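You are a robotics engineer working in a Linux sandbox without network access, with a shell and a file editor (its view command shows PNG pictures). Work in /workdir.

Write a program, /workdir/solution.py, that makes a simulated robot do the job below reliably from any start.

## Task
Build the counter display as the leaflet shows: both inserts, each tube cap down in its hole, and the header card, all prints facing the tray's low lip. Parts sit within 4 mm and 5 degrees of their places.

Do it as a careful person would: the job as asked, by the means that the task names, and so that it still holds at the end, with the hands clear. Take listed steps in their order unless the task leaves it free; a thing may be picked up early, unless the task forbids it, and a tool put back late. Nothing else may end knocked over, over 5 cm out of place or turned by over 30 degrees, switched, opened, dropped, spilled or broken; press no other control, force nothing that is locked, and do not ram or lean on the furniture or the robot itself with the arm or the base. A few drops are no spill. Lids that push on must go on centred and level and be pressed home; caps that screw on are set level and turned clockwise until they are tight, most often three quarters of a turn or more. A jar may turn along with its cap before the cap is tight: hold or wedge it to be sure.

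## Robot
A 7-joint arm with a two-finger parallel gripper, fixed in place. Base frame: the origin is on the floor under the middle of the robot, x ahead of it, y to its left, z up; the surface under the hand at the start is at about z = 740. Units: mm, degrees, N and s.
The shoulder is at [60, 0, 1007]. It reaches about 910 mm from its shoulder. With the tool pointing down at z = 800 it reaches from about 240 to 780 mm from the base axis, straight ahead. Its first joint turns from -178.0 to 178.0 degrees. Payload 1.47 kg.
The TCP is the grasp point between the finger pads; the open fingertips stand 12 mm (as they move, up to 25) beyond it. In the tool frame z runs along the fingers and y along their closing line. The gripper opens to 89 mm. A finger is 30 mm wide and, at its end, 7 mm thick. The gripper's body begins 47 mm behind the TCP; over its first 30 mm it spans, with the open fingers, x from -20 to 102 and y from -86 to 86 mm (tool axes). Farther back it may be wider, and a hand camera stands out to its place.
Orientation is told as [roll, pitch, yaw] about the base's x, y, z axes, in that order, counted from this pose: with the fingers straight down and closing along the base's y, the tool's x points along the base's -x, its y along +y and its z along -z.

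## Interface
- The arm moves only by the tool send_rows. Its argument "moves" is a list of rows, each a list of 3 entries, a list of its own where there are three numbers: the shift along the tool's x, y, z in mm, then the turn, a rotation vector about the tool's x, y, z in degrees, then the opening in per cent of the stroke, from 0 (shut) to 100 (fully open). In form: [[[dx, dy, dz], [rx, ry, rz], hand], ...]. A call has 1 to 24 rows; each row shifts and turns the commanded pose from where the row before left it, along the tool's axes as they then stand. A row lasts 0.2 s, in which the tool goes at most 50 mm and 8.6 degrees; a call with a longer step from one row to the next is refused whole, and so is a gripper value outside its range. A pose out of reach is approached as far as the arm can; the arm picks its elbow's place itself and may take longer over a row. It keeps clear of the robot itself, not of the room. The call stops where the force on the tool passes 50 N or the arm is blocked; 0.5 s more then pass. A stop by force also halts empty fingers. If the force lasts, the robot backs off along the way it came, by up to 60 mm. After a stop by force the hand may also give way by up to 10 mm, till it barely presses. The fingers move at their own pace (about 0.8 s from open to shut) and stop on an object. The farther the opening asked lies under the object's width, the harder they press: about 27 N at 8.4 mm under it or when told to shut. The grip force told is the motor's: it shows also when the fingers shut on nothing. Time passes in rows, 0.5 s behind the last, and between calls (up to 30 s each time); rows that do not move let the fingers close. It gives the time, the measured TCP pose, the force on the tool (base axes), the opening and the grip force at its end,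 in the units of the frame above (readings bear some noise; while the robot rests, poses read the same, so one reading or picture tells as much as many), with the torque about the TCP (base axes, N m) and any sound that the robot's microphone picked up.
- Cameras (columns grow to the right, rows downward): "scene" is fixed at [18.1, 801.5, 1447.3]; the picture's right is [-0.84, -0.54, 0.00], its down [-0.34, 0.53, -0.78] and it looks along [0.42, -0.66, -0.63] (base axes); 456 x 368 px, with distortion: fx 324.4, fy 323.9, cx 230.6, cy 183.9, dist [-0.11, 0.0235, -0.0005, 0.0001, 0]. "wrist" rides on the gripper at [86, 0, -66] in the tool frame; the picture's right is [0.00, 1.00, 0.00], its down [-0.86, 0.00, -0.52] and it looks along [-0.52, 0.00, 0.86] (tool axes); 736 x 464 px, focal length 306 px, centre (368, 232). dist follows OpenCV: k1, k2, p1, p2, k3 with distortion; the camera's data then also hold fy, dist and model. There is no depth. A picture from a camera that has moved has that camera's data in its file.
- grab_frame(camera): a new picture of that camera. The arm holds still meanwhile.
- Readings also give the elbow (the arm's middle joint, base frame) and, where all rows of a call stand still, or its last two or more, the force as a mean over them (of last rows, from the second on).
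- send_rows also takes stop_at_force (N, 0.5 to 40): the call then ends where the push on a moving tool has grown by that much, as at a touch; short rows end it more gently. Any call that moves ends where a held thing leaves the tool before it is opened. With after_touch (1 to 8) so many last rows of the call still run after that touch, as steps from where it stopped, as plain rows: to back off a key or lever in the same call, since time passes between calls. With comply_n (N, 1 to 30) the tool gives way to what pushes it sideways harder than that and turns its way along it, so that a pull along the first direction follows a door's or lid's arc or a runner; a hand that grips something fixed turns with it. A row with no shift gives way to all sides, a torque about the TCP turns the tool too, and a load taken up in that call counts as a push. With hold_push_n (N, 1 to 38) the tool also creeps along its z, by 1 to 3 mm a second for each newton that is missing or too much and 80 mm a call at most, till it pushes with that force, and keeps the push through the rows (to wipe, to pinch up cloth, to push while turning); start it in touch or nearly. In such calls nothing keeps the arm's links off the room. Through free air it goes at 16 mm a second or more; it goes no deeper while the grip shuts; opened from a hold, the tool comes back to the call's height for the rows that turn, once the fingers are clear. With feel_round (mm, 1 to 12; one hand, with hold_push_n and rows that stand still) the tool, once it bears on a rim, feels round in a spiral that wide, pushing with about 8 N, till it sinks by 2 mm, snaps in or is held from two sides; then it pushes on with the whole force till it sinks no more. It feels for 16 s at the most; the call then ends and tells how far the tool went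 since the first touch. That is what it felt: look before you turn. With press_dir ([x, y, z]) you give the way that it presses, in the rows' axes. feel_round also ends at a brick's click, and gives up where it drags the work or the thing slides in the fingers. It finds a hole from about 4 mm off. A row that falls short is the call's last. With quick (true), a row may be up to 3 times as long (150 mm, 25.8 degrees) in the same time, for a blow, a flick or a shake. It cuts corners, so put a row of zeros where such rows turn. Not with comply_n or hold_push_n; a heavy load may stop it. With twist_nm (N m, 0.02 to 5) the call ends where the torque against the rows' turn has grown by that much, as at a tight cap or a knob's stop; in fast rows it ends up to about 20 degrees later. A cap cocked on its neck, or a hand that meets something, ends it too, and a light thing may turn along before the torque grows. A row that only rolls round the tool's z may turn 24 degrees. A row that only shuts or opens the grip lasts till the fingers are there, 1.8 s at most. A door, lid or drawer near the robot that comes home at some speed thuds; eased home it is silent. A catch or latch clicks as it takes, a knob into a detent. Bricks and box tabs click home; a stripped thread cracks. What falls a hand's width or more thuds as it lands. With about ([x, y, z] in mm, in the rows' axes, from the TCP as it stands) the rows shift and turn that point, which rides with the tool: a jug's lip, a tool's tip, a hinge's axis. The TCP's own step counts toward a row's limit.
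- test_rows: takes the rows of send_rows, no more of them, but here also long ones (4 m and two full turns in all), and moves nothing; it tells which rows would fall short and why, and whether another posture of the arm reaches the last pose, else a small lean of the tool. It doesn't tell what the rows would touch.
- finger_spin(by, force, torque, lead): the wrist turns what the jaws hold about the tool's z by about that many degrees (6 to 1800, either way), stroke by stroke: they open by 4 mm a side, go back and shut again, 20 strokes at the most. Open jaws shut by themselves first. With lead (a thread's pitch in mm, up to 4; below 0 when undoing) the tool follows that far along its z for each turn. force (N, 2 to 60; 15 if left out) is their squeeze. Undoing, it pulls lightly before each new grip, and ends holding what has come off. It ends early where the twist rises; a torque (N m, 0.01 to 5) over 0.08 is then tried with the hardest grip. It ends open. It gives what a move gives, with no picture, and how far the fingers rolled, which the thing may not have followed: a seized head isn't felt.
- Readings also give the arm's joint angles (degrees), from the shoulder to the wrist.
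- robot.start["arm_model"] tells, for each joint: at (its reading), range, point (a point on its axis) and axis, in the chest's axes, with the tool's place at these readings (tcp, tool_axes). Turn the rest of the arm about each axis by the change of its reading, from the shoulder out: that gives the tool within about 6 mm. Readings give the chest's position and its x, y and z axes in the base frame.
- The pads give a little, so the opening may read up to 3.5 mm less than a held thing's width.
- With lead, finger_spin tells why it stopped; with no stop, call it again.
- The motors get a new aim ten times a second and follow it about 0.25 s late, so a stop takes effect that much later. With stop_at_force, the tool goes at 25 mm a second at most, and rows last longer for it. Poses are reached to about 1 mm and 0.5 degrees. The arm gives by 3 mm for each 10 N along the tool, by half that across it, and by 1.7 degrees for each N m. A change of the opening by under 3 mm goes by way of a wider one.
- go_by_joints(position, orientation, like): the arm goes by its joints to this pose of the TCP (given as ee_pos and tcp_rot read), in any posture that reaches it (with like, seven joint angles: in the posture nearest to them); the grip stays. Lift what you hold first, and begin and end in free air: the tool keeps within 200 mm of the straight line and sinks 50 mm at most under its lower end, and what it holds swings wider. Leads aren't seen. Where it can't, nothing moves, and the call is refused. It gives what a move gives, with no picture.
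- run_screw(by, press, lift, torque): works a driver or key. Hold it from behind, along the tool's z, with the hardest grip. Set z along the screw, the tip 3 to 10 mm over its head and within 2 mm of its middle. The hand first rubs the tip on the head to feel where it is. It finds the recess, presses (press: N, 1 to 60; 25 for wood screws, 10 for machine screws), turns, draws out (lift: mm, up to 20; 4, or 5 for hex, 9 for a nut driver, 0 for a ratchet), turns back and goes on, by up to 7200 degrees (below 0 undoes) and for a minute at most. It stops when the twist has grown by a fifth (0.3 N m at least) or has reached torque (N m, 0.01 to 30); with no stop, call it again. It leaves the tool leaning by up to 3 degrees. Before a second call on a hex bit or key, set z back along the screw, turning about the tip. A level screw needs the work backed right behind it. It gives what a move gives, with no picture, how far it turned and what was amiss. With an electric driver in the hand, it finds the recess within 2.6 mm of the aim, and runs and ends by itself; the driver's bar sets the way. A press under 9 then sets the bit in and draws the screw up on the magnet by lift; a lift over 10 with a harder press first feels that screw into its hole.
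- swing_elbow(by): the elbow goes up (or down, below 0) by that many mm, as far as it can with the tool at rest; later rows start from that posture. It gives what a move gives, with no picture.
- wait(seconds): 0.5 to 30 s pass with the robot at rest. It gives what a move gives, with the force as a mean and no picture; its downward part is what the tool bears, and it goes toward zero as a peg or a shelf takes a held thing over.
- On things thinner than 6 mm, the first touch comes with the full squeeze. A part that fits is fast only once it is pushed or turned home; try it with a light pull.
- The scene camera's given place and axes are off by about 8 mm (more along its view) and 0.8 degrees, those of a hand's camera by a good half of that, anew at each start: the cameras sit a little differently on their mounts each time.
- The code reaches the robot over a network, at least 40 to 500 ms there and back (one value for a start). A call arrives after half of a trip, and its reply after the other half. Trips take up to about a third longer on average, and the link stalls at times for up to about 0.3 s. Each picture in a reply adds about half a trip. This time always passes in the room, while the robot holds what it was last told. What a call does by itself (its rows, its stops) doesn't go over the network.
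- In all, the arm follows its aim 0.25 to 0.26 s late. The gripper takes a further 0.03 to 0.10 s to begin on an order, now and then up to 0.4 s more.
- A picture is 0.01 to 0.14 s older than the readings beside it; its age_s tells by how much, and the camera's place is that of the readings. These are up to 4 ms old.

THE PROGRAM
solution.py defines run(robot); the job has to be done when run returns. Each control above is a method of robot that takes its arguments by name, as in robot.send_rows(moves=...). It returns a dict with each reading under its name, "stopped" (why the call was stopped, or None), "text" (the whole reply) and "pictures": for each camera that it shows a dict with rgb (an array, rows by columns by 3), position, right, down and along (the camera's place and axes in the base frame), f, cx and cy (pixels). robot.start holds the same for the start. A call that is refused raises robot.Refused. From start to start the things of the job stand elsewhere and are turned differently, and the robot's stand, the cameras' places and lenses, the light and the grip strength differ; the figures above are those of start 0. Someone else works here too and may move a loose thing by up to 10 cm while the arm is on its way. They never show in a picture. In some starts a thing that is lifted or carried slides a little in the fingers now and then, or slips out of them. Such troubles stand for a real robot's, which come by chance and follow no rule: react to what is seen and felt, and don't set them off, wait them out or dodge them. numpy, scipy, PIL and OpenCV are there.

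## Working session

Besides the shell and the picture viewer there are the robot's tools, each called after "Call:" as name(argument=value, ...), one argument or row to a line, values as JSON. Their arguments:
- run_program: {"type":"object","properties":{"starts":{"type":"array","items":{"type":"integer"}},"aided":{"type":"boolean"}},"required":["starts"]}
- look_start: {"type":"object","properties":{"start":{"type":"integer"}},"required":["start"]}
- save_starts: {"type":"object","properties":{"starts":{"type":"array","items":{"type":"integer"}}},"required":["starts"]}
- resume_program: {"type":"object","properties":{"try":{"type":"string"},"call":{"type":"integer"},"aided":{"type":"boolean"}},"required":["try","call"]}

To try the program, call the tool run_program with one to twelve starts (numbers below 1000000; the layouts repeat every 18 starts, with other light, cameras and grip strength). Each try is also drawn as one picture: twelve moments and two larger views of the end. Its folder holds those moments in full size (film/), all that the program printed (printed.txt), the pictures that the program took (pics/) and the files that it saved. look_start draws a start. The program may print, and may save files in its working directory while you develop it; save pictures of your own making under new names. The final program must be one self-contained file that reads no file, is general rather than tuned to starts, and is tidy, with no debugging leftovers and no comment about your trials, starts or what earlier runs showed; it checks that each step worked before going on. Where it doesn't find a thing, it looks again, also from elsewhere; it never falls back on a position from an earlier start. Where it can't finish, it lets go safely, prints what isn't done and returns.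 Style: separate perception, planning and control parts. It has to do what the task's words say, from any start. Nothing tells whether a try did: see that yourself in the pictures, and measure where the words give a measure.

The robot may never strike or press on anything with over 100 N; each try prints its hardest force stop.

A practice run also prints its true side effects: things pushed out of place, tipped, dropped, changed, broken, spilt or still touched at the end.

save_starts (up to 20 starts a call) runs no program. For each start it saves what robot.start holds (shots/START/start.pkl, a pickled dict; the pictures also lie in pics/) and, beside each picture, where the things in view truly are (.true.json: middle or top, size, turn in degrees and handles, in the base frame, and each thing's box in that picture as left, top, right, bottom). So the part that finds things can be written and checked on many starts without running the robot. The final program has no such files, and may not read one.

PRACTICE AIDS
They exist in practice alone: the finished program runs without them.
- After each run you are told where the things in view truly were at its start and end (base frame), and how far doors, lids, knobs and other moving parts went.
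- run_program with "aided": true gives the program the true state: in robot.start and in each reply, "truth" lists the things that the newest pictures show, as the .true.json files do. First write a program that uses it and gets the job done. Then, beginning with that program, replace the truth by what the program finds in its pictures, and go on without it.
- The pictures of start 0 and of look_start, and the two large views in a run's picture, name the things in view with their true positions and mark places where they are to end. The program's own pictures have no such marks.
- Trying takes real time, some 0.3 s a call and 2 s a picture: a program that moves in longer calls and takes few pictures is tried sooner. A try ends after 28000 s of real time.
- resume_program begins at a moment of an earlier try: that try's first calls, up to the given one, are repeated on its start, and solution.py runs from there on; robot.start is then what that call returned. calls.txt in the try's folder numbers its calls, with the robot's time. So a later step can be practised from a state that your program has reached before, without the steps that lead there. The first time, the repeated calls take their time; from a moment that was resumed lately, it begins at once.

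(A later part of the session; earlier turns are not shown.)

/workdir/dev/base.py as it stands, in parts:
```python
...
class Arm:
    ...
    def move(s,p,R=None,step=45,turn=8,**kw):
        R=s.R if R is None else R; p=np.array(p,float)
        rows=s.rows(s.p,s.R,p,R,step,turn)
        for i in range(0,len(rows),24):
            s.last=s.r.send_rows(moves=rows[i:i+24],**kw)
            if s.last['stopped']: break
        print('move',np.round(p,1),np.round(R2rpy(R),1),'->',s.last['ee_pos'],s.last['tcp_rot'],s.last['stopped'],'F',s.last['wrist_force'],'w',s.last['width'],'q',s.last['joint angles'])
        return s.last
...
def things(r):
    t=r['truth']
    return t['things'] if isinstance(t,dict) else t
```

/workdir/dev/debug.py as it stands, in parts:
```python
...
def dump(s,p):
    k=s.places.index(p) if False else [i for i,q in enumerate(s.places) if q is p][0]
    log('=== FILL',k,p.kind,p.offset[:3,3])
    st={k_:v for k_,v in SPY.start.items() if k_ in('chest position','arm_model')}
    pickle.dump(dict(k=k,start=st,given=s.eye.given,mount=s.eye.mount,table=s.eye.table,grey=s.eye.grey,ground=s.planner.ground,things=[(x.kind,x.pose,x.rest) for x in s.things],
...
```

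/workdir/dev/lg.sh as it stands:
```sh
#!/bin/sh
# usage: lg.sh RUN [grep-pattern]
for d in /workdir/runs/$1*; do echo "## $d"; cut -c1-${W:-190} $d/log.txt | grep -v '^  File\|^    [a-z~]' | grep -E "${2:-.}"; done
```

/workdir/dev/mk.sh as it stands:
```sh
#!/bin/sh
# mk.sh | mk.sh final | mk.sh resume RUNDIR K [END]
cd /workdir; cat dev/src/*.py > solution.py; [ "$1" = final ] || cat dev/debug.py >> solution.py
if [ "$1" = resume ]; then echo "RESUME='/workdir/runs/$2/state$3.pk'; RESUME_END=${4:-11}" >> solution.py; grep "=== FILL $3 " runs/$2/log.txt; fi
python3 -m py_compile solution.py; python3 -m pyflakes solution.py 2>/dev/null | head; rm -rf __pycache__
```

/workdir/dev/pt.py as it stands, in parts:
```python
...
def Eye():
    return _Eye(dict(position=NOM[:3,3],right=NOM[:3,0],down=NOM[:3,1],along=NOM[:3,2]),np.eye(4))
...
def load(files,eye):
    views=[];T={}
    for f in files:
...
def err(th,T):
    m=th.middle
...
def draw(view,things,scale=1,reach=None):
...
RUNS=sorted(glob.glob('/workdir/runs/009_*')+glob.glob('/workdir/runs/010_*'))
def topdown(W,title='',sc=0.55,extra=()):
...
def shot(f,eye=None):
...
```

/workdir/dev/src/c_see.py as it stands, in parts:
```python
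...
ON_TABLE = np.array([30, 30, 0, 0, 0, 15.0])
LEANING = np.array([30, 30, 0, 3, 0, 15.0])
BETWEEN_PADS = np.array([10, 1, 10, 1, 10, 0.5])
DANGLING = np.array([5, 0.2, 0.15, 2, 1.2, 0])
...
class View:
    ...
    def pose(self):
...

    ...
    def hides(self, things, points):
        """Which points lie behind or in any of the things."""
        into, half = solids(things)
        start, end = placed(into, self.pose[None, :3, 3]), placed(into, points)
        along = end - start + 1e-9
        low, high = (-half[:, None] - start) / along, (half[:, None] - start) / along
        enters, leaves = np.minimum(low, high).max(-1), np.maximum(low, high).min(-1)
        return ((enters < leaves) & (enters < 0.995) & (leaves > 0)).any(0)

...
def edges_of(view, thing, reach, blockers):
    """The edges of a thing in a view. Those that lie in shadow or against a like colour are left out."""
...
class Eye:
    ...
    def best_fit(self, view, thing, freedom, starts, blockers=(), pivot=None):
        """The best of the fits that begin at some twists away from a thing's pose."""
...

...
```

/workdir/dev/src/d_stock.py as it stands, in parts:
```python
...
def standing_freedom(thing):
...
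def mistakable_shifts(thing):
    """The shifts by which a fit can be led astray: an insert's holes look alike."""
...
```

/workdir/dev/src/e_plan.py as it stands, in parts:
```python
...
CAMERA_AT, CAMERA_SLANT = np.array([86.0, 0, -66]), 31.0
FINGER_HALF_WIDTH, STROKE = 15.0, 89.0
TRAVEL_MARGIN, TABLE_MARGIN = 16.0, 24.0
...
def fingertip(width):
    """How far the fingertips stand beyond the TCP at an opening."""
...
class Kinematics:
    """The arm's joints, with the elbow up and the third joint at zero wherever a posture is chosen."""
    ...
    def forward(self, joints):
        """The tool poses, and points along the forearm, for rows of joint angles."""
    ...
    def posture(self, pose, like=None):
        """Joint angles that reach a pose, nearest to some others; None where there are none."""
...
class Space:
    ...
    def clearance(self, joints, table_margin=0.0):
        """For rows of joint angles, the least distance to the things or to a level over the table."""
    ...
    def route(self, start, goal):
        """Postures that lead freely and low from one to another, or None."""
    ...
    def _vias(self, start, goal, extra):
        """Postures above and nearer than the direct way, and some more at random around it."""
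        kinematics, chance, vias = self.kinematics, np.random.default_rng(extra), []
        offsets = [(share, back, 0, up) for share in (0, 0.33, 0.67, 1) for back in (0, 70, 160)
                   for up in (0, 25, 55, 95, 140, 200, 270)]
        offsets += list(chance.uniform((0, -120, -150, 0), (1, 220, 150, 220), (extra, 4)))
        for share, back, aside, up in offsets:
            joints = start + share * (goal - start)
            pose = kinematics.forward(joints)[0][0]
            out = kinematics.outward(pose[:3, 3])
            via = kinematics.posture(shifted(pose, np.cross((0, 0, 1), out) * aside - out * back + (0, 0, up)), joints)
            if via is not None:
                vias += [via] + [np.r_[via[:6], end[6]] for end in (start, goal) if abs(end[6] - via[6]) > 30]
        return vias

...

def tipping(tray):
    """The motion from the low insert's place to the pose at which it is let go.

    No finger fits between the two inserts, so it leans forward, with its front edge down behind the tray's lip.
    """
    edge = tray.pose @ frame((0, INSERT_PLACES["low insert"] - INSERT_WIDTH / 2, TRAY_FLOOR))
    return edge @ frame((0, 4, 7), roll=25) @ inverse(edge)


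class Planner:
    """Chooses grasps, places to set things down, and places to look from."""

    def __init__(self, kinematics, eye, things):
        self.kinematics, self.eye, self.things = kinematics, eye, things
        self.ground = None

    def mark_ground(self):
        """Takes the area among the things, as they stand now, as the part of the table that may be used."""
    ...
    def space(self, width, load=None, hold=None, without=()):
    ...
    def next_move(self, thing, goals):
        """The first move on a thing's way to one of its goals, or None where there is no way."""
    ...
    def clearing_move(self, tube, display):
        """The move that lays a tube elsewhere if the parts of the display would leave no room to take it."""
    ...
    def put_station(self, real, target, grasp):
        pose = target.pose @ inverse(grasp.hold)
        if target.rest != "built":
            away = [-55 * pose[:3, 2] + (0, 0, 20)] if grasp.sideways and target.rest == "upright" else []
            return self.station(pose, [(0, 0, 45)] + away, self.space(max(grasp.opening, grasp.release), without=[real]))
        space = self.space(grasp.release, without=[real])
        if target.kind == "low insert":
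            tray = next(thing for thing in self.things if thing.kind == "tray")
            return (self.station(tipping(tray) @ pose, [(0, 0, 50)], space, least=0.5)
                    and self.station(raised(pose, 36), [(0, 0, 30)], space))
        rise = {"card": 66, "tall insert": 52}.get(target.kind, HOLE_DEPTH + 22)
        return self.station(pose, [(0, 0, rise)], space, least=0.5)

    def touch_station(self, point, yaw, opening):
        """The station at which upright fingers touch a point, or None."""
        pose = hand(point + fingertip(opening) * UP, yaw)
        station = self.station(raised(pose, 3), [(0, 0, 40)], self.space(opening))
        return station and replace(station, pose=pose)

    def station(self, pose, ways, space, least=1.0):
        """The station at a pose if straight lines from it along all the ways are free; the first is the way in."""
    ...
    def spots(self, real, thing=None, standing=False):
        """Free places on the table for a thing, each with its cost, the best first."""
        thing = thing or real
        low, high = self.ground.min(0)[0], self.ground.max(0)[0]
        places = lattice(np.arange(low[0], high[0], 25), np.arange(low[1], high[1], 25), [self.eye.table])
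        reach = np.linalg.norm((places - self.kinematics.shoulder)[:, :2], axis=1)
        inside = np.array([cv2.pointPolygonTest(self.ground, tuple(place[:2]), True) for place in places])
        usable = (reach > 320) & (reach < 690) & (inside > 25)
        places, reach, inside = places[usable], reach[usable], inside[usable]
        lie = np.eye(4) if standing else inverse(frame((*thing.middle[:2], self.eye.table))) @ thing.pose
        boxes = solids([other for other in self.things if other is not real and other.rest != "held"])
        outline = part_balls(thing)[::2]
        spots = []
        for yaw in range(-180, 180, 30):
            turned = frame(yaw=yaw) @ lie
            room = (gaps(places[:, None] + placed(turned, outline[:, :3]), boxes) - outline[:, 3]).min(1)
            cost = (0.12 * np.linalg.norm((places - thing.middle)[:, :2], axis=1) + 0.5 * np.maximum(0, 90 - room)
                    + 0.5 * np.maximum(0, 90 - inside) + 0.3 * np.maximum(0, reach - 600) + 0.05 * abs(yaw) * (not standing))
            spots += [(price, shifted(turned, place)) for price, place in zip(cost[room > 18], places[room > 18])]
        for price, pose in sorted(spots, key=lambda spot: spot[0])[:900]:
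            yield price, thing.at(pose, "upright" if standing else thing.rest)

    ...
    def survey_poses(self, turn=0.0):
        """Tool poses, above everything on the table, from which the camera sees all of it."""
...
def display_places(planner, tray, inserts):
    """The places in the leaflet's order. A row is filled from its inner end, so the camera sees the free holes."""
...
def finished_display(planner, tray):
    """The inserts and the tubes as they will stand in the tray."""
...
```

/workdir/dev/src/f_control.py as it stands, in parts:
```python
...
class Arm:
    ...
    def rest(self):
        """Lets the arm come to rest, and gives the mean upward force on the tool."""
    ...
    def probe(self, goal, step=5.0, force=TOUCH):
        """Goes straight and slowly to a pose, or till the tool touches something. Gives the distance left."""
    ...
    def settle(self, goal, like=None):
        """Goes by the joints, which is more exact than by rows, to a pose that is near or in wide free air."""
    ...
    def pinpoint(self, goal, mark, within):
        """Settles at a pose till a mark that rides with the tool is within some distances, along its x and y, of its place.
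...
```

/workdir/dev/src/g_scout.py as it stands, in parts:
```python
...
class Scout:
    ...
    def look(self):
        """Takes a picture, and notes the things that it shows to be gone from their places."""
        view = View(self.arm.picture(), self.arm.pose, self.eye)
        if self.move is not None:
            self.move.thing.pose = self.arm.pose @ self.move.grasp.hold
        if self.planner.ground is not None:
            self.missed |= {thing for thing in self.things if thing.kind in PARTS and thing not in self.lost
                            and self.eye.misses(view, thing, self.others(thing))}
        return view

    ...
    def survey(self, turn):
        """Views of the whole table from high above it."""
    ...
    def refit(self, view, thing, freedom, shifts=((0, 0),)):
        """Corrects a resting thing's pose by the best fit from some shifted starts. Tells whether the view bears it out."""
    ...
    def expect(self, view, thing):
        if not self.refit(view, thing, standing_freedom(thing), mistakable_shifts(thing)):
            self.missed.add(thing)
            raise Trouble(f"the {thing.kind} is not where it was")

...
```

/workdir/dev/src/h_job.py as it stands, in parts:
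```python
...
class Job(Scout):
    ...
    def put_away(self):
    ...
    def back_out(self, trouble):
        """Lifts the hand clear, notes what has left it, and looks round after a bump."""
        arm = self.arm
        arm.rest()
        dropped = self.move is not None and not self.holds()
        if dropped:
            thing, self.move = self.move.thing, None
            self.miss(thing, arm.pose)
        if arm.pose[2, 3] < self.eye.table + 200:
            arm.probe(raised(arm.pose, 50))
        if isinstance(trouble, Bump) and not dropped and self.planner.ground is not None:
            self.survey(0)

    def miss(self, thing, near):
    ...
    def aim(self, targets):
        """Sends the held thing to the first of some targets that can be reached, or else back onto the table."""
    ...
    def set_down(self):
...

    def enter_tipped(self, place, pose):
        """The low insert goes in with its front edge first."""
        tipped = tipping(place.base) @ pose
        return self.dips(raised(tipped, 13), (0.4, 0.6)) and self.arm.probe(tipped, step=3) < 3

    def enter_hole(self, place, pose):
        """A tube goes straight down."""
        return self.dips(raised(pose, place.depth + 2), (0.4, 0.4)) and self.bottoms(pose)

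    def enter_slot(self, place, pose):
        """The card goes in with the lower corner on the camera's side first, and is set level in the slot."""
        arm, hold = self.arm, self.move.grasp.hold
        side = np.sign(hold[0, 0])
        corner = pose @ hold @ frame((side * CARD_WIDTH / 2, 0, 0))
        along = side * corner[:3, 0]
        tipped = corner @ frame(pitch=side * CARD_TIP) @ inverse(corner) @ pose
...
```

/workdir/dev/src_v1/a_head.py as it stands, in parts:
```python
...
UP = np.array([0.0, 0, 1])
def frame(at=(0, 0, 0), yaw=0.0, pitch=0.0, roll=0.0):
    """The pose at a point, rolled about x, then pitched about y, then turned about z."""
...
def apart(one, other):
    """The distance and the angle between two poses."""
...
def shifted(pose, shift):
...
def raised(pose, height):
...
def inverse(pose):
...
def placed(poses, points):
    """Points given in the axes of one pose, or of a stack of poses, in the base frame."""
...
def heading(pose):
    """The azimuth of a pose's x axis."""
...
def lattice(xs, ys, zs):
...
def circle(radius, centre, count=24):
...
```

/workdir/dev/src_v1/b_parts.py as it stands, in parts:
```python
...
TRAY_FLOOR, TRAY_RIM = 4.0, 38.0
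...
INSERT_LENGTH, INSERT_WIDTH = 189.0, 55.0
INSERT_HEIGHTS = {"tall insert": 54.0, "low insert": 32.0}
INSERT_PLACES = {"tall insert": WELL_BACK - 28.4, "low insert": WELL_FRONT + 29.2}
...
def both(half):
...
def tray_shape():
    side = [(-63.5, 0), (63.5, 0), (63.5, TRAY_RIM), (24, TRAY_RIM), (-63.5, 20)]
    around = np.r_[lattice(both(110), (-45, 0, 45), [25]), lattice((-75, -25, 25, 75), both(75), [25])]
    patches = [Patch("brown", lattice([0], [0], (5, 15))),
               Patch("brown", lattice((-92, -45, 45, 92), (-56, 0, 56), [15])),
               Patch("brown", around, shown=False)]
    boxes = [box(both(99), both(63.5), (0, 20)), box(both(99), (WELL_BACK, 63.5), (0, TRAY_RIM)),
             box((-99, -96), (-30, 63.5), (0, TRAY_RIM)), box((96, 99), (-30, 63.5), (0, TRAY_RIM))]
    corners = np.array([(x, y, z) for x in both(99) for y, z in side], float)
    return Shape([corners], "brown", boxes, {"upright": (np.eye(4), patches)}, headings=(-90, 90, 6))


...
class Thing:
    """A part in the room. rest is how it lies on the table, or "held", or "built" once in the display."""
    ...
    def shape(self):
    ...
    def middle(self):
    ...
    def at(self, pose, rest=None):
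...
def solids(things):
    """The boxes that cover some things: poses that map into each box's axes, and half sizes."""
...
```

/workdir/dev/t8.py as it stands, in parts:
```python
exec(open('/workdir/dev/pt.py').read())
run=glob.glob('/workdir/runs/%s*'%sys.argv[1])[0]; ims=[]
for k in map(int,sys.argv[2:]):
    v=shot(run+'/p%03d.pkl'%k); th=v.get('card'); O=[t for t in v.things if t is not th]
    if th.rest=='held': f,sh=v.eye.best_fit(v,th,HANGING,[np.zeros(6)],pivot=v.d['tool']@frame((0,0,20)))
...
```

```bash
cd /workdir && cat > dev/t3.py <<'EOF'
exec(open('/workdir/dev/pt.py').read())
kin=Kinematics((60,0,1007))
def desc(m):
    g=m.grasp; z=g.pose[:3,2]; s=''
    if m.thing.kind=='card': s=' cam%d'%abs(placed(inverse(g.hold), CAMERA_AT[None])[0, 0])
    return '%s>%s c%d/%d/%d tilt%d'%(m.thing.rest[0],m.target.rest[0],g.cost,m.pick.cost,m.put.cost,np.degrees(np.arccos(np.clip(-z[2],-1,1))))+s
for run in RUNS[int(sys.argv[1]):int(sys.argv[2])]:
    eye=Eye(); W=[Thing(*w) for w in pickle.load(open(run+'/stock.pk','rb'))[1]]
    P=Planner(kin,eye,W); P.mark_ground(); t0=time.time()
    one=lambda k:[t for t in W if t.kind==k][0]
    q=kin.posture(P.survey_poses()[-1]); out=[]
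    def do(th,place):
        global q
        goals=place.goals()
        for i in range(4):
            t1=time.time(); m=P.next_move(th,goals); t1=time.time()-t1
            if m is None: out.append('FAIL '+th.kind+str(th.middle.round())); th.pose,th.rest=goals[0][1].pose,'built'; return
            r1=P.space(m.grasp.opening).route(q,m.pick.before)
            r2=P.space(m.grasp.width,th,m.grasp.hold,without=[th]).route(m.pick.before,m.put.before)
            if r1 is None or r2 is None: out.append('NOROUTE %s %s'%(r1 is None,r2 is None))
            if not th.is_tube or m.target.rest=='lying' or m.grasp.cost>25 or t1>4: out.append(th.kind[:4]+' '+desc(m)+(' n%d'%len(r2) if r2 is not None else '')+(' T%.0f'%t1 if t1>4 else ''))
            th.pose,th.rest=m.target.pose,m.target.rest
            q=kin.posture(shifted(m.put.pose,m.put.way),m.put.before)
            if th.rest=='built':
                th.pose=goals[0][1].pose
                if th.kind=='low insert' and not any(P.touch_station(th.pose[:3,3]+32*UP,heading(th.pose)+a,20) for a in (0,180)): out.append('NOPRESS')
                return
        out.append('LOOP')
    tray=one('tray'); places=display_places(P,tray,{k:one(k) for k in INSERT_HEIGHTS})
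    for th in [t for t in W if t.is_tube]:
        m=P.clearing_move(th,finished_display(P,tray))
        if m: out.append('CLEAR '+th.kind[:4]+' '+desc(m)); th.pose=m.target.pose
    for place in places:
        c=[t for t in W if t.kind==place.kind and t.rest!='built']
        do(min(c,key=lambda t:np.linalg.norm(t.middle[:2]-[60,0])),place)
    print(int(run.split('start')[1])%18,'t %.0f'%(time.time()-t0),'tray',tray.middle[:2].round(),round(heading(tray.pose)),' | '.join(out),flush=True)
EOF
(python3 dev/t3.py 0 9 > /tmp/a.txt & python3 dev/t3.py 9 18 > /tmp/b.txt; wait); cat /tmp/a.txt /tmp/b.txt | sort -n
```

```text
0 t 16 tray [526. 144.] 89 tall u>b c0/0/15 tilt0 n3 | low  u>b c0/0/9 tilt0 n3 | card u>b c10/0/20 tilt2 cam111 n4
1 t 9 tray [490.  58.] -180 CLEAR pink l>l c0/0/84 tilt0 | tall u>b c0/0/18 tilt0 n2 | low  u>u c72/0/90 tilt12 n2 | low  u>b c0/0/24 tilt0 n2 | card u>b c64/35/27 tilt10 cam111 n2
2 t 29 tray [635.  80.] 100 tall u>u c66/9/109 tilt20 n4 | tall u>b c0/0/8 tilt0 n3 | FAIL low insert[605. 310. 756.] | crea l>l c0/0/90 tilt0 n2 | gree l>l c0/13/80 tilt0 n2 | card u>b c10/0/16 tilt1 cam111 n3
3 t 20 tray [624. 217.] -79 tall u>u c120/25/92 tilt17 n3 | tall u>b c0/0/8 tilt0 n3 | FAIL low insert[574. 550. 756.] | crea l>l c0/26/137 tilt0 n2 | card u>b c28/0/12 tilt4 cam111 n2
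4 t 24 tray [551. 209.] 101 tall u>b c0/0/15 tilt0 n3 | low  u>b c0/0/9 tilt0 n3 | crea l>l c0/0/119 tilt0 n2 | gree l>l c0/0/71 tilt0 n2 T5 | card u>b c10/0/16 tilt2 cam111 n3
5 t 31 tray [498. 143.] -27 tall u>b c0/0/24 tilt0 n2 | low  u>b c0/0/14 tilt0 n3 | crea l>l c0/0/127 tilt0 n5 | pink l>l c0/0/97 tilt0 n3 T6 | gree l>l c0/0/105 tilt0 n2 | gree l>l c0/0/93 tilt0 n2 T5 | card u>b c10/0/12 tilt2 cam111 n4
6 t 43 tray [557. 145.] -112 tall u>b c0/0/13 tilt0 n3 | low  u>b c0/0/9 tilt0 n2 | pink l>l c0/0/118 tilt0 n4 | crea l>l c0/6/110 tilt0 n3 T12 | crea l>l c0/0/68 tilt0 n2 T7 | gree l>l c0/9/137 tilt0 n2 T8 | card u>b c10/0/14 tilt1 cam111 n3
7 t 7 tray [527.  83.] 164 tall u>b c0/0/16 tilt0 n2 | low  u>b c16/2/23 tilt0 n2 | card u>b c10/0/20 tilt1 cam111 n2
8 t 38 tray [661.  85.] 88 tall u>u c64/10/198 tilt34 n4 | tall u>b c0/0/13 tilt0 n4 | FAIL low insert[649. 322. 756.] | crea l>l c0/0/157 tilt0 n2 T5 | pink l>l c17/0/86 tilt0 n3 | gree l>l c0/0/86 tilt0 n2 | gree l>l c0/0/44 tilt0 n2 | card u>b c10/0/20 tilt1 cam111 n3
9 t 32 tray [517. 210.] 21 tall u>u c30/0/84 tilt20 n3 | tall u>b c0/0/12 tilt0 n3 | low  u>u c30/0/93 tilt20 n2 | low  u>b c0/0/18 tilt0 n3 | crea l>l c0/0/153 tilt0 n2 T14 | gree l>l c0/0/66 tilt0 n2 | card u>b c10/0/13 tilt1 cam111 n4
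10 t 20 tray [614. 149.] 176 tall u>u c76/21/139 tilt34 n3 | tall u>b c0/0/11 tilt0 n3 | low  u>u c30/0/88 tilt19 n2 | low  u>b c0/0/13 tilt0 n2 | crea l>l c0/0/120 tilt0 n2 | gree l>l c0/0/68 tilt0 n2 T4 | pink l>l c0/0/85 tilt0 n2 | card u>b c28/0/13 tilt4 cam111 n2
11 t 44 tray [698.  80.] 91 tall u>b c0/0/13 tilt0 n3 | FAIL low insert[587. 328. 756.] | crea l>l c0/13/159 tilt0 n3 T6 | crea l>l c0/0/119 tilt0 n2 | pink l>l c0/0/77 tilt0 n2 | pink l>l c0/0/105 tilt0 n3 T5 | gree l>l c0/0/100 tilt0 n2 | gree l>l c0/5/84 tilt0 n2 | card u>b c10/0/15 tilt1 cam111 n3
12 t 15 tray [603.  44.] -163 tall u>b c0/0/19 tilt0 n2 | low  u>b c0/0/10 tilt0 n2 | pink l>l c0/0/76 tilt0 n2 T5 | card u>b c32/0/15 tilt15 cam131 n3
13 t 26 tray [624. 131.] 4 tall u>u c112/8/139 tilt35 n3 | tall u>b c0/6/7 tilt0 n3 | low  u>b c16/0/17 tilt0 n3 | crea l>l c0/0/160 tilt0 n2 | pink l>l c0/0/91 tilt0 n3 | gree l>l c0/0/58 tilt0 n2 | gree l>l c77/15/77 tilt45 n2 | gree l>l c0/0/80 tilt0 n2 T4 | card u>b c10/0/12 tilt1 cam111 n4
14 t 26 tray [600. 227.] 177 tall u>u c30/0/121 tilt19 n3 | tall u>b c0/0/11 tilt0 n3 | low  u>b c0/0/10 tilt0 n2 | pink l>l c0/0/78 tilt0 n2 T9 | crea l>l c45/27/142 tilt45 n2 | gree l>l c0/0/104 tilt0 n3 | card u>b c10/0/10 tilt1 cam111 n2
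15 t 15 tray [560.   5.] -5 tall u>b c16/19/23 tilt0 n2 | low  u>b c0/0/17 tilt0 n3 | pink l>l c0/0/62 tilt0 n2 | card u>b c45/0/37 tilt30 cam119 n3
16 t 60 tray [679. -23.] 3 tall u>b c0/0/13 tilt0 n2 | FAIL low insert[572. 310. 756.] | pink l>l c0/0/91 tilt0 n2 T10 | gree l>l c0/1/52 tilt0 n2 | NOROUTE False True | card u>b c10/0/8 tilt1 cam111 n4
17 t 12 tray [531.  37.] -9 tall u>b c16/0/22 tilt0 n2 | low  u>b c0/0/22 tilt0 n3 | card u>b c32/0/31 tilt15 cam131 n4
```

```bash
cd /workdir && python3 - <<'EOF'
p='dev/src/e_plan.py'; s=open(p).read()
s=s.replace(s[s.index("def tipping(tray):"):s.index("class Planner:")],"")
old=s[s.index("""            tray = next(thing for thing in self.things if thing.kind == "tray")
            return (self.station(tipping"""):s.index('        rise = {"card": 66')]
s=s.replace(old,"""            return self.parting(real, pose, grasp) and self.station(raised(pose, 36), [(0, 0, 30)], space)
""")
s=s.replace('''    def touch_station(''','''    def parting(self, insert, pose, grasp):
        """The station at which the low insert is let go, for the tool pose that would put it in its place; or None.

        No finger fits between the inserts. The rear one stays over the tall insert, and the low one is
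        tipped forward, as far as the arm can reach, to bring its front edge down to the tray's lip.
        """
        tray = next(thing for thing in self.things if thing.kind == "tray")
        edge = tray.pose @ frame((0, INSERT_PLACES[insert.kind] + INSERT_WIDTH / 2, TRAY_FLOOR))
        tips = lattice(both(FINGER_HALF_WIDTH), both(grasp.width / 2), [fingertip(grasp.width)])
        gripped, space = placed(inverse(grasp.hold), tips)[:, 2].min(), self.space(grasp.release, without=[insert])
        lifts = (frame((0, 0, INSERT_HEIGHTS["tall insert"] + 1 - gripped * np.cos(np.radians(tip))), roll=tip)
                 for tip in (16, 12, 8, 4, 0))
        stations = (self.station(edge @ lift @ inverse(edge) @ pose, [(0, 0, 42)], space, least=0.5) for lift in lifts)
        return next(filter(None, stations), None)

    def touch_station(''')
open(p,'w').write(s)
p='dev/src/h_job.py'; s=open(p).read()
old=s[s.index("    def enter_tipped("):s.index("    def enter_hole(")]
s=s.replace(old,'''    def enter_tipped(self, place, pose):
        """The low insert goes down as far as the fingers allow, and nudges the tall one home to get room at the lip."""
        arm, back = self.arm, place.pose[:3, 1]
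        parting = self.planner.parting(self.move.thing, pose, self.move.grasp)
        if parting is None:
            return False
        ahead, home, loose = (shifted(parting.pose, distance * back) for distance in (-1.5, 3.1, 2.3))
        arm.settle(shifted(ahead, parting.way), parting.before)
        if arm.probe(ahead) > 2:
            return False
        arm.settle(home)
        arm.pinpoint(loose, loose @ self.move.grasp.hold, (0.4, 0.5))
        return True

''')
open(p,'w').write(s)
p='dev/t3.py'; s=open(p).read()
s=s.replace("            th.pose,th.rest=m.target.pose,m.target.rest\n","""            if th.kind=='low insert' and m.target.rest=='built':
                pp=m.target.pose@inverse(m.grasp.hold); st=P.parting(th,pp,m.grasp); out.append('TIP%d j4=%d'%(round(apart(pp,st.pose)[1]),st.before[3]))
            if r2 is None: pickle.dump(([(t.kind,t.pose,t.rest) for t in W],W.index(th),m.grasp.width,m.grasp.hold,m.pick.before,m.put.before),open('/tmp/nr.pk','wb'))
            th.pose,th.rest=m.target.pose,m.target.rest
""")
open(p,'w').write(s)
EOF
(python3 dev/t3.py 0 9 > /tmp/a.txt & python3 dev/t3.py 9 18 > /tmp/b.txt; wait); cat /tmp/a.txt /tmp/b.txt | sort -n | grep -oE '^[0-9]+ |TIP[0-9]+ j4=[0-9]+|FAIL [a-z ]+|NO[A-Z]+[a-zA-Z ]*|LOOP' | tr '\n' ' '
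```

```text
0  TIP16 j4=93 1  TIP16 j4=127 2  TIP16 j4=52 3  TIP16 j4=118 4  TIP16 j4=77 5  TIP16 j4=143 6  TIP16 j4=133 7  TIP16 j4=102 8  TIP12 j4=49 9  TIP16 j4=117 10  TIP16 j4=86 11  TIP4 j4=52 12  TIP16 j4=111 13  TIP16 j4=89 14  TIP16 j4=78 15  TIP16 j4=118 16  TIP4 j4=83 NOROUTE False True  17  TIP16 j4=128 
```

```bash
cd /workdir && cat > dev/t9.py <<'EOF'
exec(open('/workdir/dev/pt.py').read())
kin=Kinematics((60,0,1007))
W,i,w,hold,a,b=pickle.load(open('/tmp/nr.pk','rb')); W=[Thing(*t) for t in W]; th=W[i]
P=Planner(kin,Eye(),W); S=P.space(w,th,hold,without=[th])
print(th.kind,th.rest,th.middle,a,b); print(kin.forward(np.array([a,b]))[0][:,:3,3],S.clearance(np.array([a,b]),TABLE_MARGIN))
for q in (a,b):
    p=kin.forward(q)[0][0]
    print([ (up,None if (j:=kin.posture(raised(p,up),q)) is None else S.clearance(j,TABLE_MARGIN)[0].round()) for up in (10,25,55,95,140,200)])
cv2.imwrite('view/a.png',topdown(W,extra=[placed(p,S.balls[:,:3]) for p in kin.forward(np.array([a,b]))[0]],sc=0.8))
EOF
python3 dev/t9.py
```

```text
green tube upright [479.44 350.48 790.  ] [ 39.88  18.64   0.   105.39   0.    55.96   9.88] [-4.15 53.21  0.   47.42  0.   79.37 -7.44]
[[479.46 350.49 893.6 ]
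 [751.2  -50.17 906.59]] [20.5  11.49]
[(10, np.float64(31.0)), (25, np.float64(46.0)), (55, np.float64(70.0)), (95, np.float64(70.0)), (140, np.float64(70.0)), (200, np.float64(70.0))]
[(10, np.float64(13.0)), (25, np.float64(14.0)), (55, None), (95, None), (140, None), (200, None)]
```

View /workdir/view/a.png

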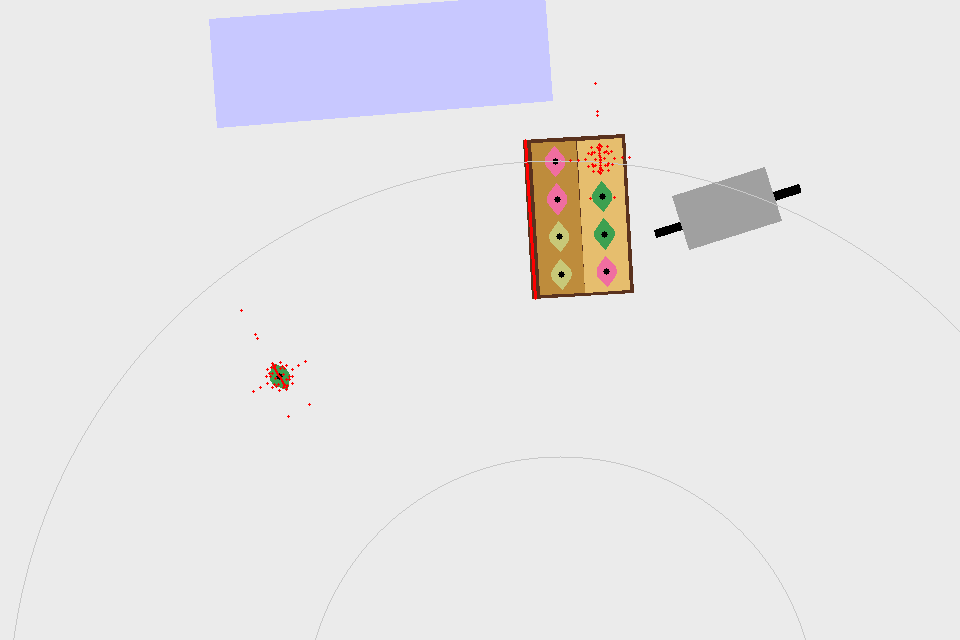

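```bash
cd /workdir && python3 - <<'EOF'
p='dev/src/e_plan.py'; s=open(p).read()
s=s.replace('''        """Postures above and nearer than the direct way, and some more at random around it."""
        kinematics, chance, vias = self.kinematics, np.random.default_rng(extra), []
''','''        """Postures above and nearer than the direct way, and some more at random around it."""
        kinematics, chance = self.kinematics, np.random.default_rng(extra)
        swings = (0, 1, 0, 0, 0, 0, 0) * np.array([[4], [8], [13]]) if extra else []
        vias = [start + share * (goal - start) - swing for share in (0, 0.5, 1) for swing in swings]
''')
open(p,'w').write(s)
EOF
cat >> dev/t9.py <<'EOF'
r=S.route(a,b); print(r, None if r is None else kin.forward(r)[0][:,:3,3])
EOF
python3 dev/t9.py | tail -12; dev/mk.sh
```

```text
green tube upright [479.44 350.48 790.  ] [ 39.88  18.64   0.   105.39   0.    55.96   9.88] [-4.15 53.21  0.   47.42  0.   79.37 -7.44]
[[479.46 350.49 893.6 ]
 [751.2  -50.17 906.59]] [20.5  11.49]
[(10, np.float64(31.0)), (25, np.float64(46.0)), (55, np.float64(70.0)), (95, np.float64(70.0)), (140, np.float64(70.0)), (200, np.float64(70.0))]
[(10, np.float64(13.0)), (25, np.float64(14.0)), (55, None), (95, None), (140, None), (200, None)]
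[[ 39.88  18.64   0.   105.39   0.    55.96   9.88]
 [ -4.15  40.21   0.    47.42   0.    79.37  -7.44]
 [ -4.15  53.21   0.    47.42   0.    79.37  -7.44]] [[ 479.46  350.49  893.6 ]
 [ 756.01  -50.52 1065.06]
 [ 751.2   -50.17  906.59]]
```

Call:
run_program(
  starts=[16],
  aided=true,
)

```text
start 16: the program ran to its end; ended at 401 s after 262 calls; force stops 0; side effects: none; picture: runs/020_start16/film.png
truly, at the start (base frame, mm): display tray middle [678.0, -25.0, 759.0], turned 3.0 degrees; tall display insert middle [671.0, 322.0, 767.0], turned -98.0 degrees; low display insert middle [573.0, 308.0, 756.0], turned -83.0 degrees; header card middle [684.0, -212.0, 848.0], turned -73.0 degrees; body cream travel tube middle [440.0, 425.0, 748.0], turned -66.0 degrees; body cream travel tube middle [432.0, -179.0, 748.0], turned -83.0 degrees; foot balm travel tube middle [432.0, 282.0, 748.0], turned -86.0 degrees; foot balm travel tube middle [547.0, -367.0, 748.0], turned -60.0 degrees; foot balm travel tube middle [473.0, -45.0, 748.0], turned -46.0 degrees; hand cream travel tube middle [460.0, 350.0, 748.0], turned -92.0 degrees; hand cream travel tube middle [562.0, -163.0, 748.0], turned -117.0 degrees; hand cream travel tube middle [563.0, 91.0, 748.0], turned -74.0 degrees; slotted block middle [687.0, -211.0, 757.0], turned -73.0 degrees
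truly, at the end (base frame, mm): display tray middle [678.0, -25.0, 759.0], turned 3.0 degrees; tall display insert middle [436.0, 1.0, 773.0], turned -176.0 degrees; low display insert middle [573.0, 308.0, 756.0], turned -83.0 degrees; header card middle [684.0, -212.0, 848.0], turned -73.0 degrees; body cream travel tube middle [440.0, 425.0, 748.0], turned -66.0 degrees; body cream travel tube middle [432.0, -179.0, 748.0], turned -83.0 degrees; foot balm travel tube middle [432.0, 282.0, 748.0], turned -86.0 degrees; foot balm travel tube middle [547.0, -367.0, 748.0], turned -60.0 degrees; foot balm travel tube middle [473.0, -45.0, 748.0], turned -46.0 degrees; hand cream travel tube middle [460.0, 350.0, 748.0], turned -92.0 degrees; hand cream travel tube middle [562.0, -163.0, 748.0], turned -117.0 degrees; hand cream travel tube middle [563.0, 91.0, 748.0], turned -74.0 degrees
['Stopped: could not place the tall insert: the tall insert is not where it was. Not done: tall insert, low insert, cream tube, cream tube, pink tube, pink tube, pink tube, green tube, green tube, green tube, card.'] troubles 14 finds 14 misfits 0
calls 262 pics 57 sim 401 real 261 cpu 24
```

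```bash
cd /workdir && dev/lg.sh 020 | head -50
```

```text
## /workdir/runs/020_start16
  22    29 calibrated [2.44, -0.93, -8.82, -0.27, 0.21, 0.22] 0.72 table 740.0
  27    52    stop: stopped in row 7: the force on the [680.4, 111.9, 764.2] [0.0, 0.2, 0.7] [0.0, -0.01, 0.0] w 40.0
  45    78 calibrated [2.52, 0.18, -9.88, -0.15, 0.19, 0.21] 0.77 table 740.4
  45    78 === FILL 0 tall insert [ 0.  25.3  4. ]
  45    78 take tall insert upright [671.1 322.4 767.4] -> built [676.7  -0.8 771.4] cost 0/0/13
  51    93   refit p011 tall insert True 0.88 moved [-0.  -0.1 -0.1] err [0.1 0.3 0.4 0.3] tilt 0
  58   101   hold p012 True 0.75 [-0.3 -0.2 -0.1 -0.2  0.5  0.1] err [ 0.3 -0.1  0.3  0.4] tilt 0 w 54.5
  58   101   took w 54.5
  62   107   hold p013 True 0.74 [ 0.5 -0.3 -0.4 -0.3 -0.6 -0.1] err [ 0.4  0.3 -0.5 -0. ] tilt 0 w 54.5
  62   107   refit p013 tray False 0.54 moved [0. 0. 0.] err [ 0.1 -1.1  0.4  0. ] tilt 0
  62   107   TROUBLE the display is not where it was
  64   112 FIND tray [678.1 -26.1 759.4]
 104   170   found True upright [678.6 -26.1 759.4] err [ 0.6 -1.1  0.4  0.1] tilt 0
 108   177   hold p024 True 0.73 [-3.9 -0.2 -3.8 -0.3  1.9  0. ] err [ 0.1 -0.1 -0.3  0. ] tilt 2 w 54.5
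 108   177   refit p024 tray False 0.57 moved [0. 0. 0.] err [ 0.6 -1.1  0.4  0.1] tilt 0
 108   177   TROUBLE the display is not where it was
 110   182 FIND tray [678.6 -26.1 759.4]
 147   238    stop: stopped in row 18: the held thing left the tool; the commanded pose is now the measured one [378.0, 58.8, 1068.7] [-0.2, 0.0, 0.8] [-0.04, 0.04, -0.05] w 44.9
 147   238    SOUND ['heard: thud']
 147   238   TROUBLE the arm was stopped
 148   239 FIND tray [678.6 -26.1 759.4]
 152   246   found True upright [677.9 -26.7 759.4] err [-0.1 -1.7  0.4  0. ] tilt 0
 152   246 FIND tall insert [378.   58.8 767.4]
 156   251   found True upright [435.1   5.2 767.4] err [-0.9  4.2 -5.6 -0. ] tilt 14
 156   251 take tall insert upright [435.1   5.2 767.4] -> built [676.5  -1.4 771.4] cost 0/0/18
 161   258   refit p036 tall insert False 0.49 moved [0. 0. 0.] err [-0.9  4.2 -5.6 -0. ] tilt 14
 161   258   TROUBLE the tall insert is not where it was
 163   262 FIND tall insert [435.1   5.2 767.4]
 167   266   found True upright [435.3   6.3 767.4] err [-0.7  5.3 -5.6  0.2] tilt 14
 167   266 take tall insert upright [435.3   6.3 767.4] -> built [676.5  -1.4 771.4] cost 0/0/18
 171   271   refit p038 tall insert False 0.49 moved [0. 0. 0.] err [-0.7  5.3 -5.6  0.2] tilt 14
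 171   271   TROUBLE the tall insert is not where it was
 173   275 FIND tall insert [435.3   6.3 767.4]
 177   279   found True upright [435.4   6.3 767.4] err [-0.6  5.3 -5.6  0.2] tilt 14
 177   279 take tall insert upright [435.4   6.3 767.4] -> built [676.5  -1.4 771.4] cost 0/0/18
 181   284   refit p040 tall insert False 0.48 moved [0. 0. 0.] err [-0.6  5.3 -5.6  0.2] tilt 14
 181   284   TROUBLE the tall insert is not where it was
 183   288 FIND tall insert [435.4   6.3 767.4]
 187   292   found True upright [435.3   6.2 767.4] err [-0.7  5.2 -5.6  0.1] tilt 14
 187   292 take tall insert upright [435.3   6.2 767.4] -> built [676.5  -1.4 771.4] cost 0/0/18
 191   297   refit p042 tall insert False 0.50 moved [0. 0. 0.] err [-0.7  5.2 -5.6  0.1] tilt 14
 191   297   TROUBLE the tall insert is not where it was
 193   301 FIND tall insert [435.3   6.2 767.4]
 197   305   found True upright [434.9   6.3 767.4] err [-1.1  5.3 -5.6  0.2] tilt 14
 197   305 take tall insert upright [434.9   6.3 767.4] -> built [676.5  -1.4 771.4] cost 0/0/18
 201   310   refit p044 tall insert False 0.46 moved [0. 0. 0.] err [-1.1  5.3 -5.6  0.2] tilt 14
 201   310   TROUBLE the tall insert is not where it was
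 203   314 FIND tall insert [434.9   6.3 767.4]
 207   318   found True upright [435.2   6.5 767.4] err [-0.8  5.5 -5.6  0.2] tilt 14
```

View /workdir/runs/020_start16/film.png

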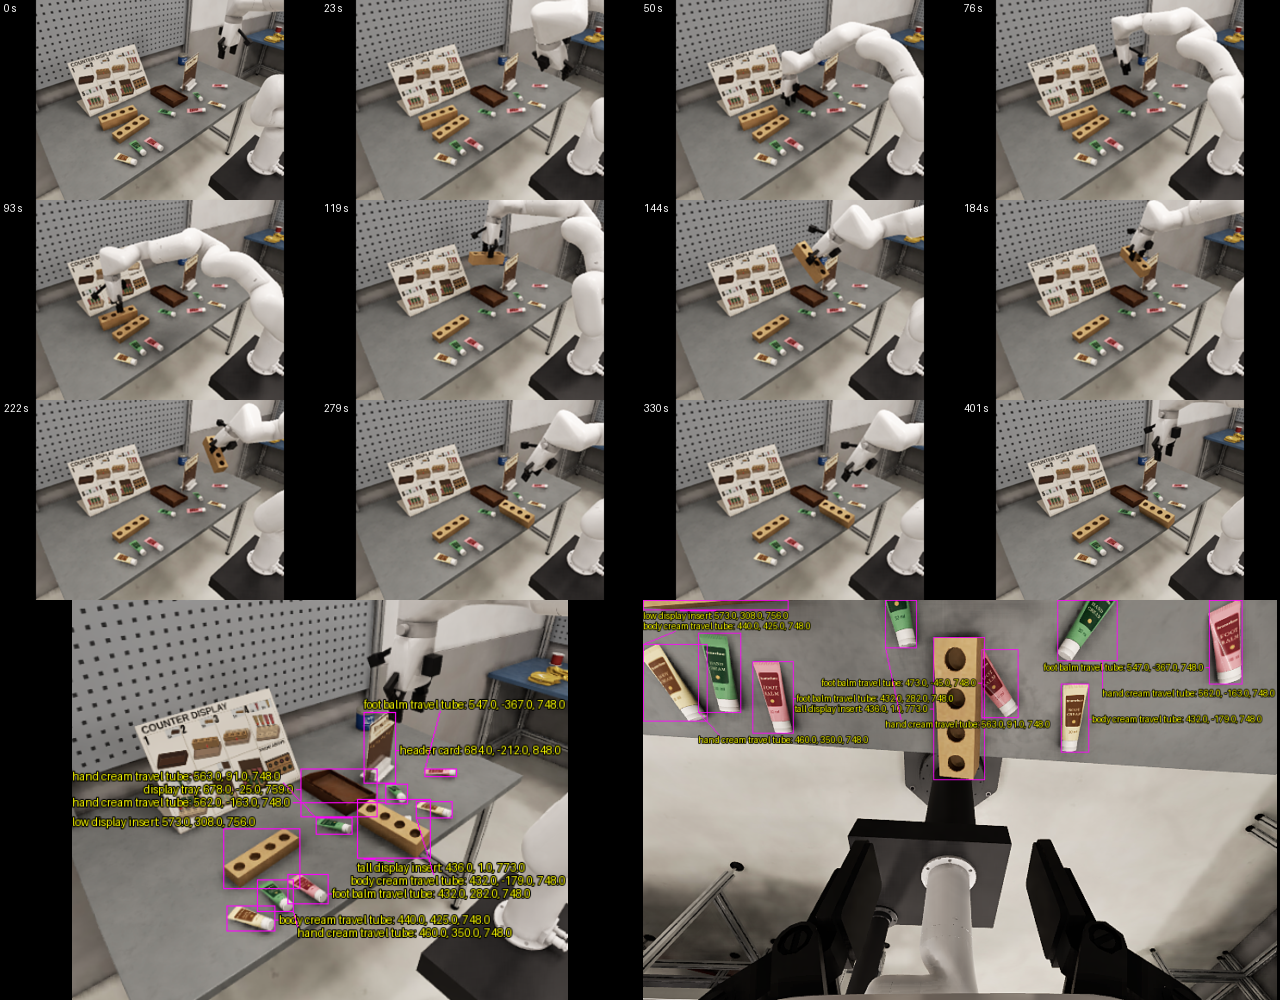

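```bash
cd /workdir && cat > dev/show2.py <<'EOF'
exec(open('/workdir/dev/pt.py').read())
# usage: show2.py run scale cols  k:kind ...   (whole picture, real blockers)
run=glob.glob('/workdir/runs/%s*'%sys.argv[1])[0]; sc=float(sys.argv[2]); cols=int(sys.argv[3]); ims=[]
for a in sys.argv[4:]:
    k,kind=(a.split(':')+[''])[:2]; v=shot(run+'/p%03d.pkl'%int(k)); im=draw(v,[],sc)
    if kind:
        c=[t for t in v.things if t.kind.startswith(kind)] if kind!='held' else [v.held]
        th=min(c,key=lambda t:np.linalg.norm(t.middle-v.d['tool'][:3,3])); im=draw(v,[th],sc)
        for e in edges_of(v,th,4,[o for o in v.things if o is not th] if kind!='held' else []):
            for u in e.pixels: cv2.circle(im,tuple(((u+.5)*sc).astype(int)),1,(0,255,0),-1)
    cv2.putText(im,a,(4,16),0,0.55,(0,255,255),1); ims.append(im)
while len(ims)%cols: ims.append(ims[0]*0)
cv2.imwrite('/workdir/view/a.png',np.vstack([np.hstack(ims[i:i+cols]) for i in range(0,len(ims),cols)]))
EOF
python3 dev/show2.py 020 2 1 13:tray
```

```text
(no output)
```

View /workdir/view/a.png

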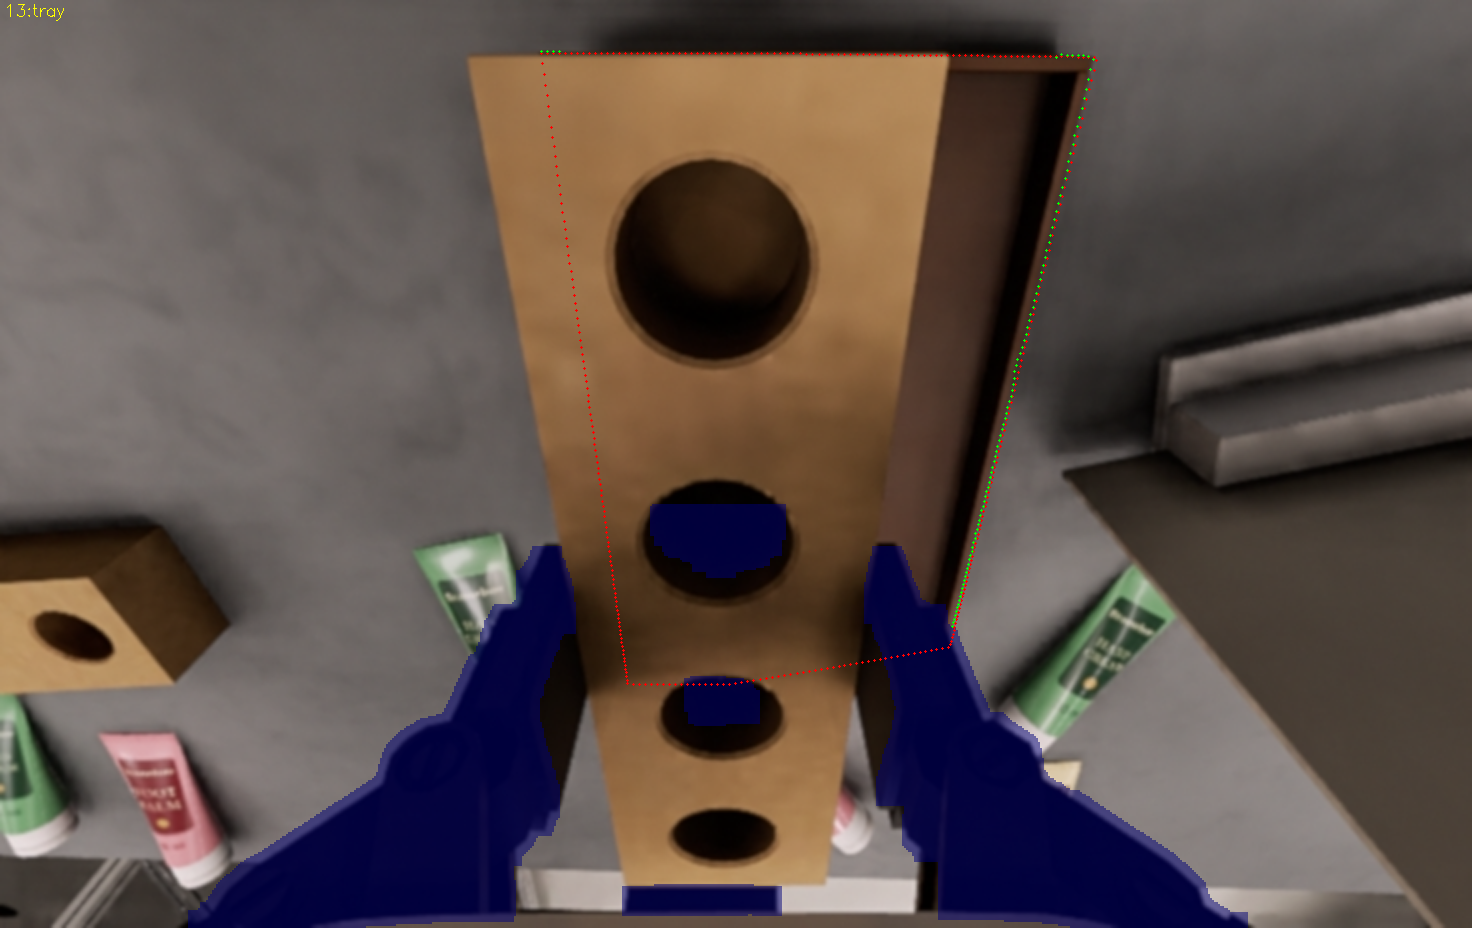

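```bash
cd /workdir && python3 - <<'EOF'
p='dev/src/c_see.py'; s=open(p).read()
s=s.replace('''        """Which points lie behind or in any of the things."""
        into, half = solids(things)
''','''        """Which points lie behind or in any of the things, or close to the outline of a held one."""
        into, half = solids(things)
        half = half + np.reshape([1.5 * (thing.rest == "held") for thing in things for _ in thing.shape.boxes], (-1, 1))
''')
s=s.replace("BETWEEN_PADS =","ASKEW = np.array([30, 30, 15, 20, 20, 15.0])\nBETWEEN_PADS =")
open(p,'w').write(s)
p='dev/src/b_parts.py'; s=open(p).read()
s=s.replace('''{"upright": (np.eye(4), patches)}, headings=(-90, 90, 6))''','''{"upright": (np.eye(4), patches)}, headings=(-90, 90, 6), sure=0.5)''')
open(p,'w').write(s)
p='dev/src/g_scout.py'; s=open(p).read()
s=s.replace('''        if not self.refit(view, thing, standing_freedom(thing), mistakable_shifts(thing)):
''','''        """Corrects the pose of a thing on the table by a view; an insert may have come to lie on something."""
        freedoms = [standing_freedom(thing), *[ASKEW] * (thing.kind in INSERT_HEIGHTS)]
        if not any(self.refit(view, thing, freedom, mistakable_shifts(thing)) for freedom in freedoms):
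''')
open(p,'w').write(s)
p='dev/src/e_plan.py'; s=open(p).read()
s=s.replace('''        lie = np.eye(4) if standing else inverse(frame((*thing.middle[:2], self.eye.table))) @ thing.pose
''','''        lying = thing.rest == "lying" and not standing
        lie = inverse(frame((*thing.middle[:2], self.eye.table))) @ thing.pose if lying else frame(yaw=heading(thing.pose))
''')
s=s.replace('''thing.at(pose, "upright" if standing else thing.rest)''','''thing.at(pose, "lying" if lying else "upright")''')
open(p,'w').write(s)
p='dev/src/h_job.py'; s=open(p).read()
s=s.replace('''        if self.move is not None:
            self.aim([])
            self.set_down()
        return True
''','''        if self.move is not None:
            self.aim([(0, self.move.origin)])
            self.set_down()
        return True
''')
s=s.replace('''        """Lifts the hand clear, notes what has left it, and looks round after a bump."""''','''        """Lifts the hand clear and notes what has left it. Frees it if things have to be sought, as after a bump."""''')
s=s.replace('''        if isinstance(trouble, Bump) and not dropped and self.planner.ground is not None:
            self.survey(0)
''','''        bumped = isinstance(trouble, Bump) and not dropped and self.planner.ground is not None
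        if (bumped or self.missed) and self.move is not None and self.move.thing.kind != "card":
            self.put_away()
        if bumped and self.move is None:
            self.survey(0)
''')
open(p,'w').write(s)
EOF
cat > dev/t10.py <<'EOF'
exec(open('/workdir/dev/pt.py').read())
run=glob.glob('/workdir/runs/020*')[0]
for k in (13,24):
    v=shot(run+'/p%03d.pkl'%k); t=v.get('tray'); f,s=v.eye.best_fit(v,t,ON_TABLE,[np.zeros(6)],[o for o in v.things if o is not t]); print(k,s,err(f,v.truth),err(t,v.truth))
for k in (36,38):
    v=shot(run+'/p%03d.pkl'%k); t=v.get('tall insert'); f,s=v.eye.best_fit(v,t,ASKEW,[np.zeros(6)],[o for o in v.things if o is not t]); print(k,s,err(f,v.truth),f.middle,f.pose[:3,2],[x for x in v.truth if 'tall' in x['name']])
EOF
python3 dev/t10.py; dev/mk.sh
```

```text
13 0.8416666666666667 [ 0.43 -0.34 -0.03] [ 0.09 -1.07  0.04]
24 0.8264462809917356 [ 0.21 -0.48 -0.03] [ 0.59 -1.06  0.05]
36 0.8271119842829077 [-0.04 -0.28  0.16] [435.96   0.72 772.59] [-0.02  0.23  0.97] [{'name': 'tall display insert', 'centre': [436.0, 1.0, 773.0], 'size': [189.0, 55.0, 54.0], 'yaw': -176.0, 'tilt': 14, 'foot_top_z': [740.0, 805.0], 'kind': 'tall insert'}]
38 0.8292682926829268 [-0.17 -0.26  0.24] [435.83   0.74 772.56] [-0.02  0.23  0.97] [{'name': 'tall display insert', 'centre': [436.0, 1.0, 773.0], 'size': [189.0, 55.0, 54.0], 'yaw': -176.0, 'tilt': 14, 'foot_top_z': [740.0, 805.0], 'kind': 'tall insert'}]
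```

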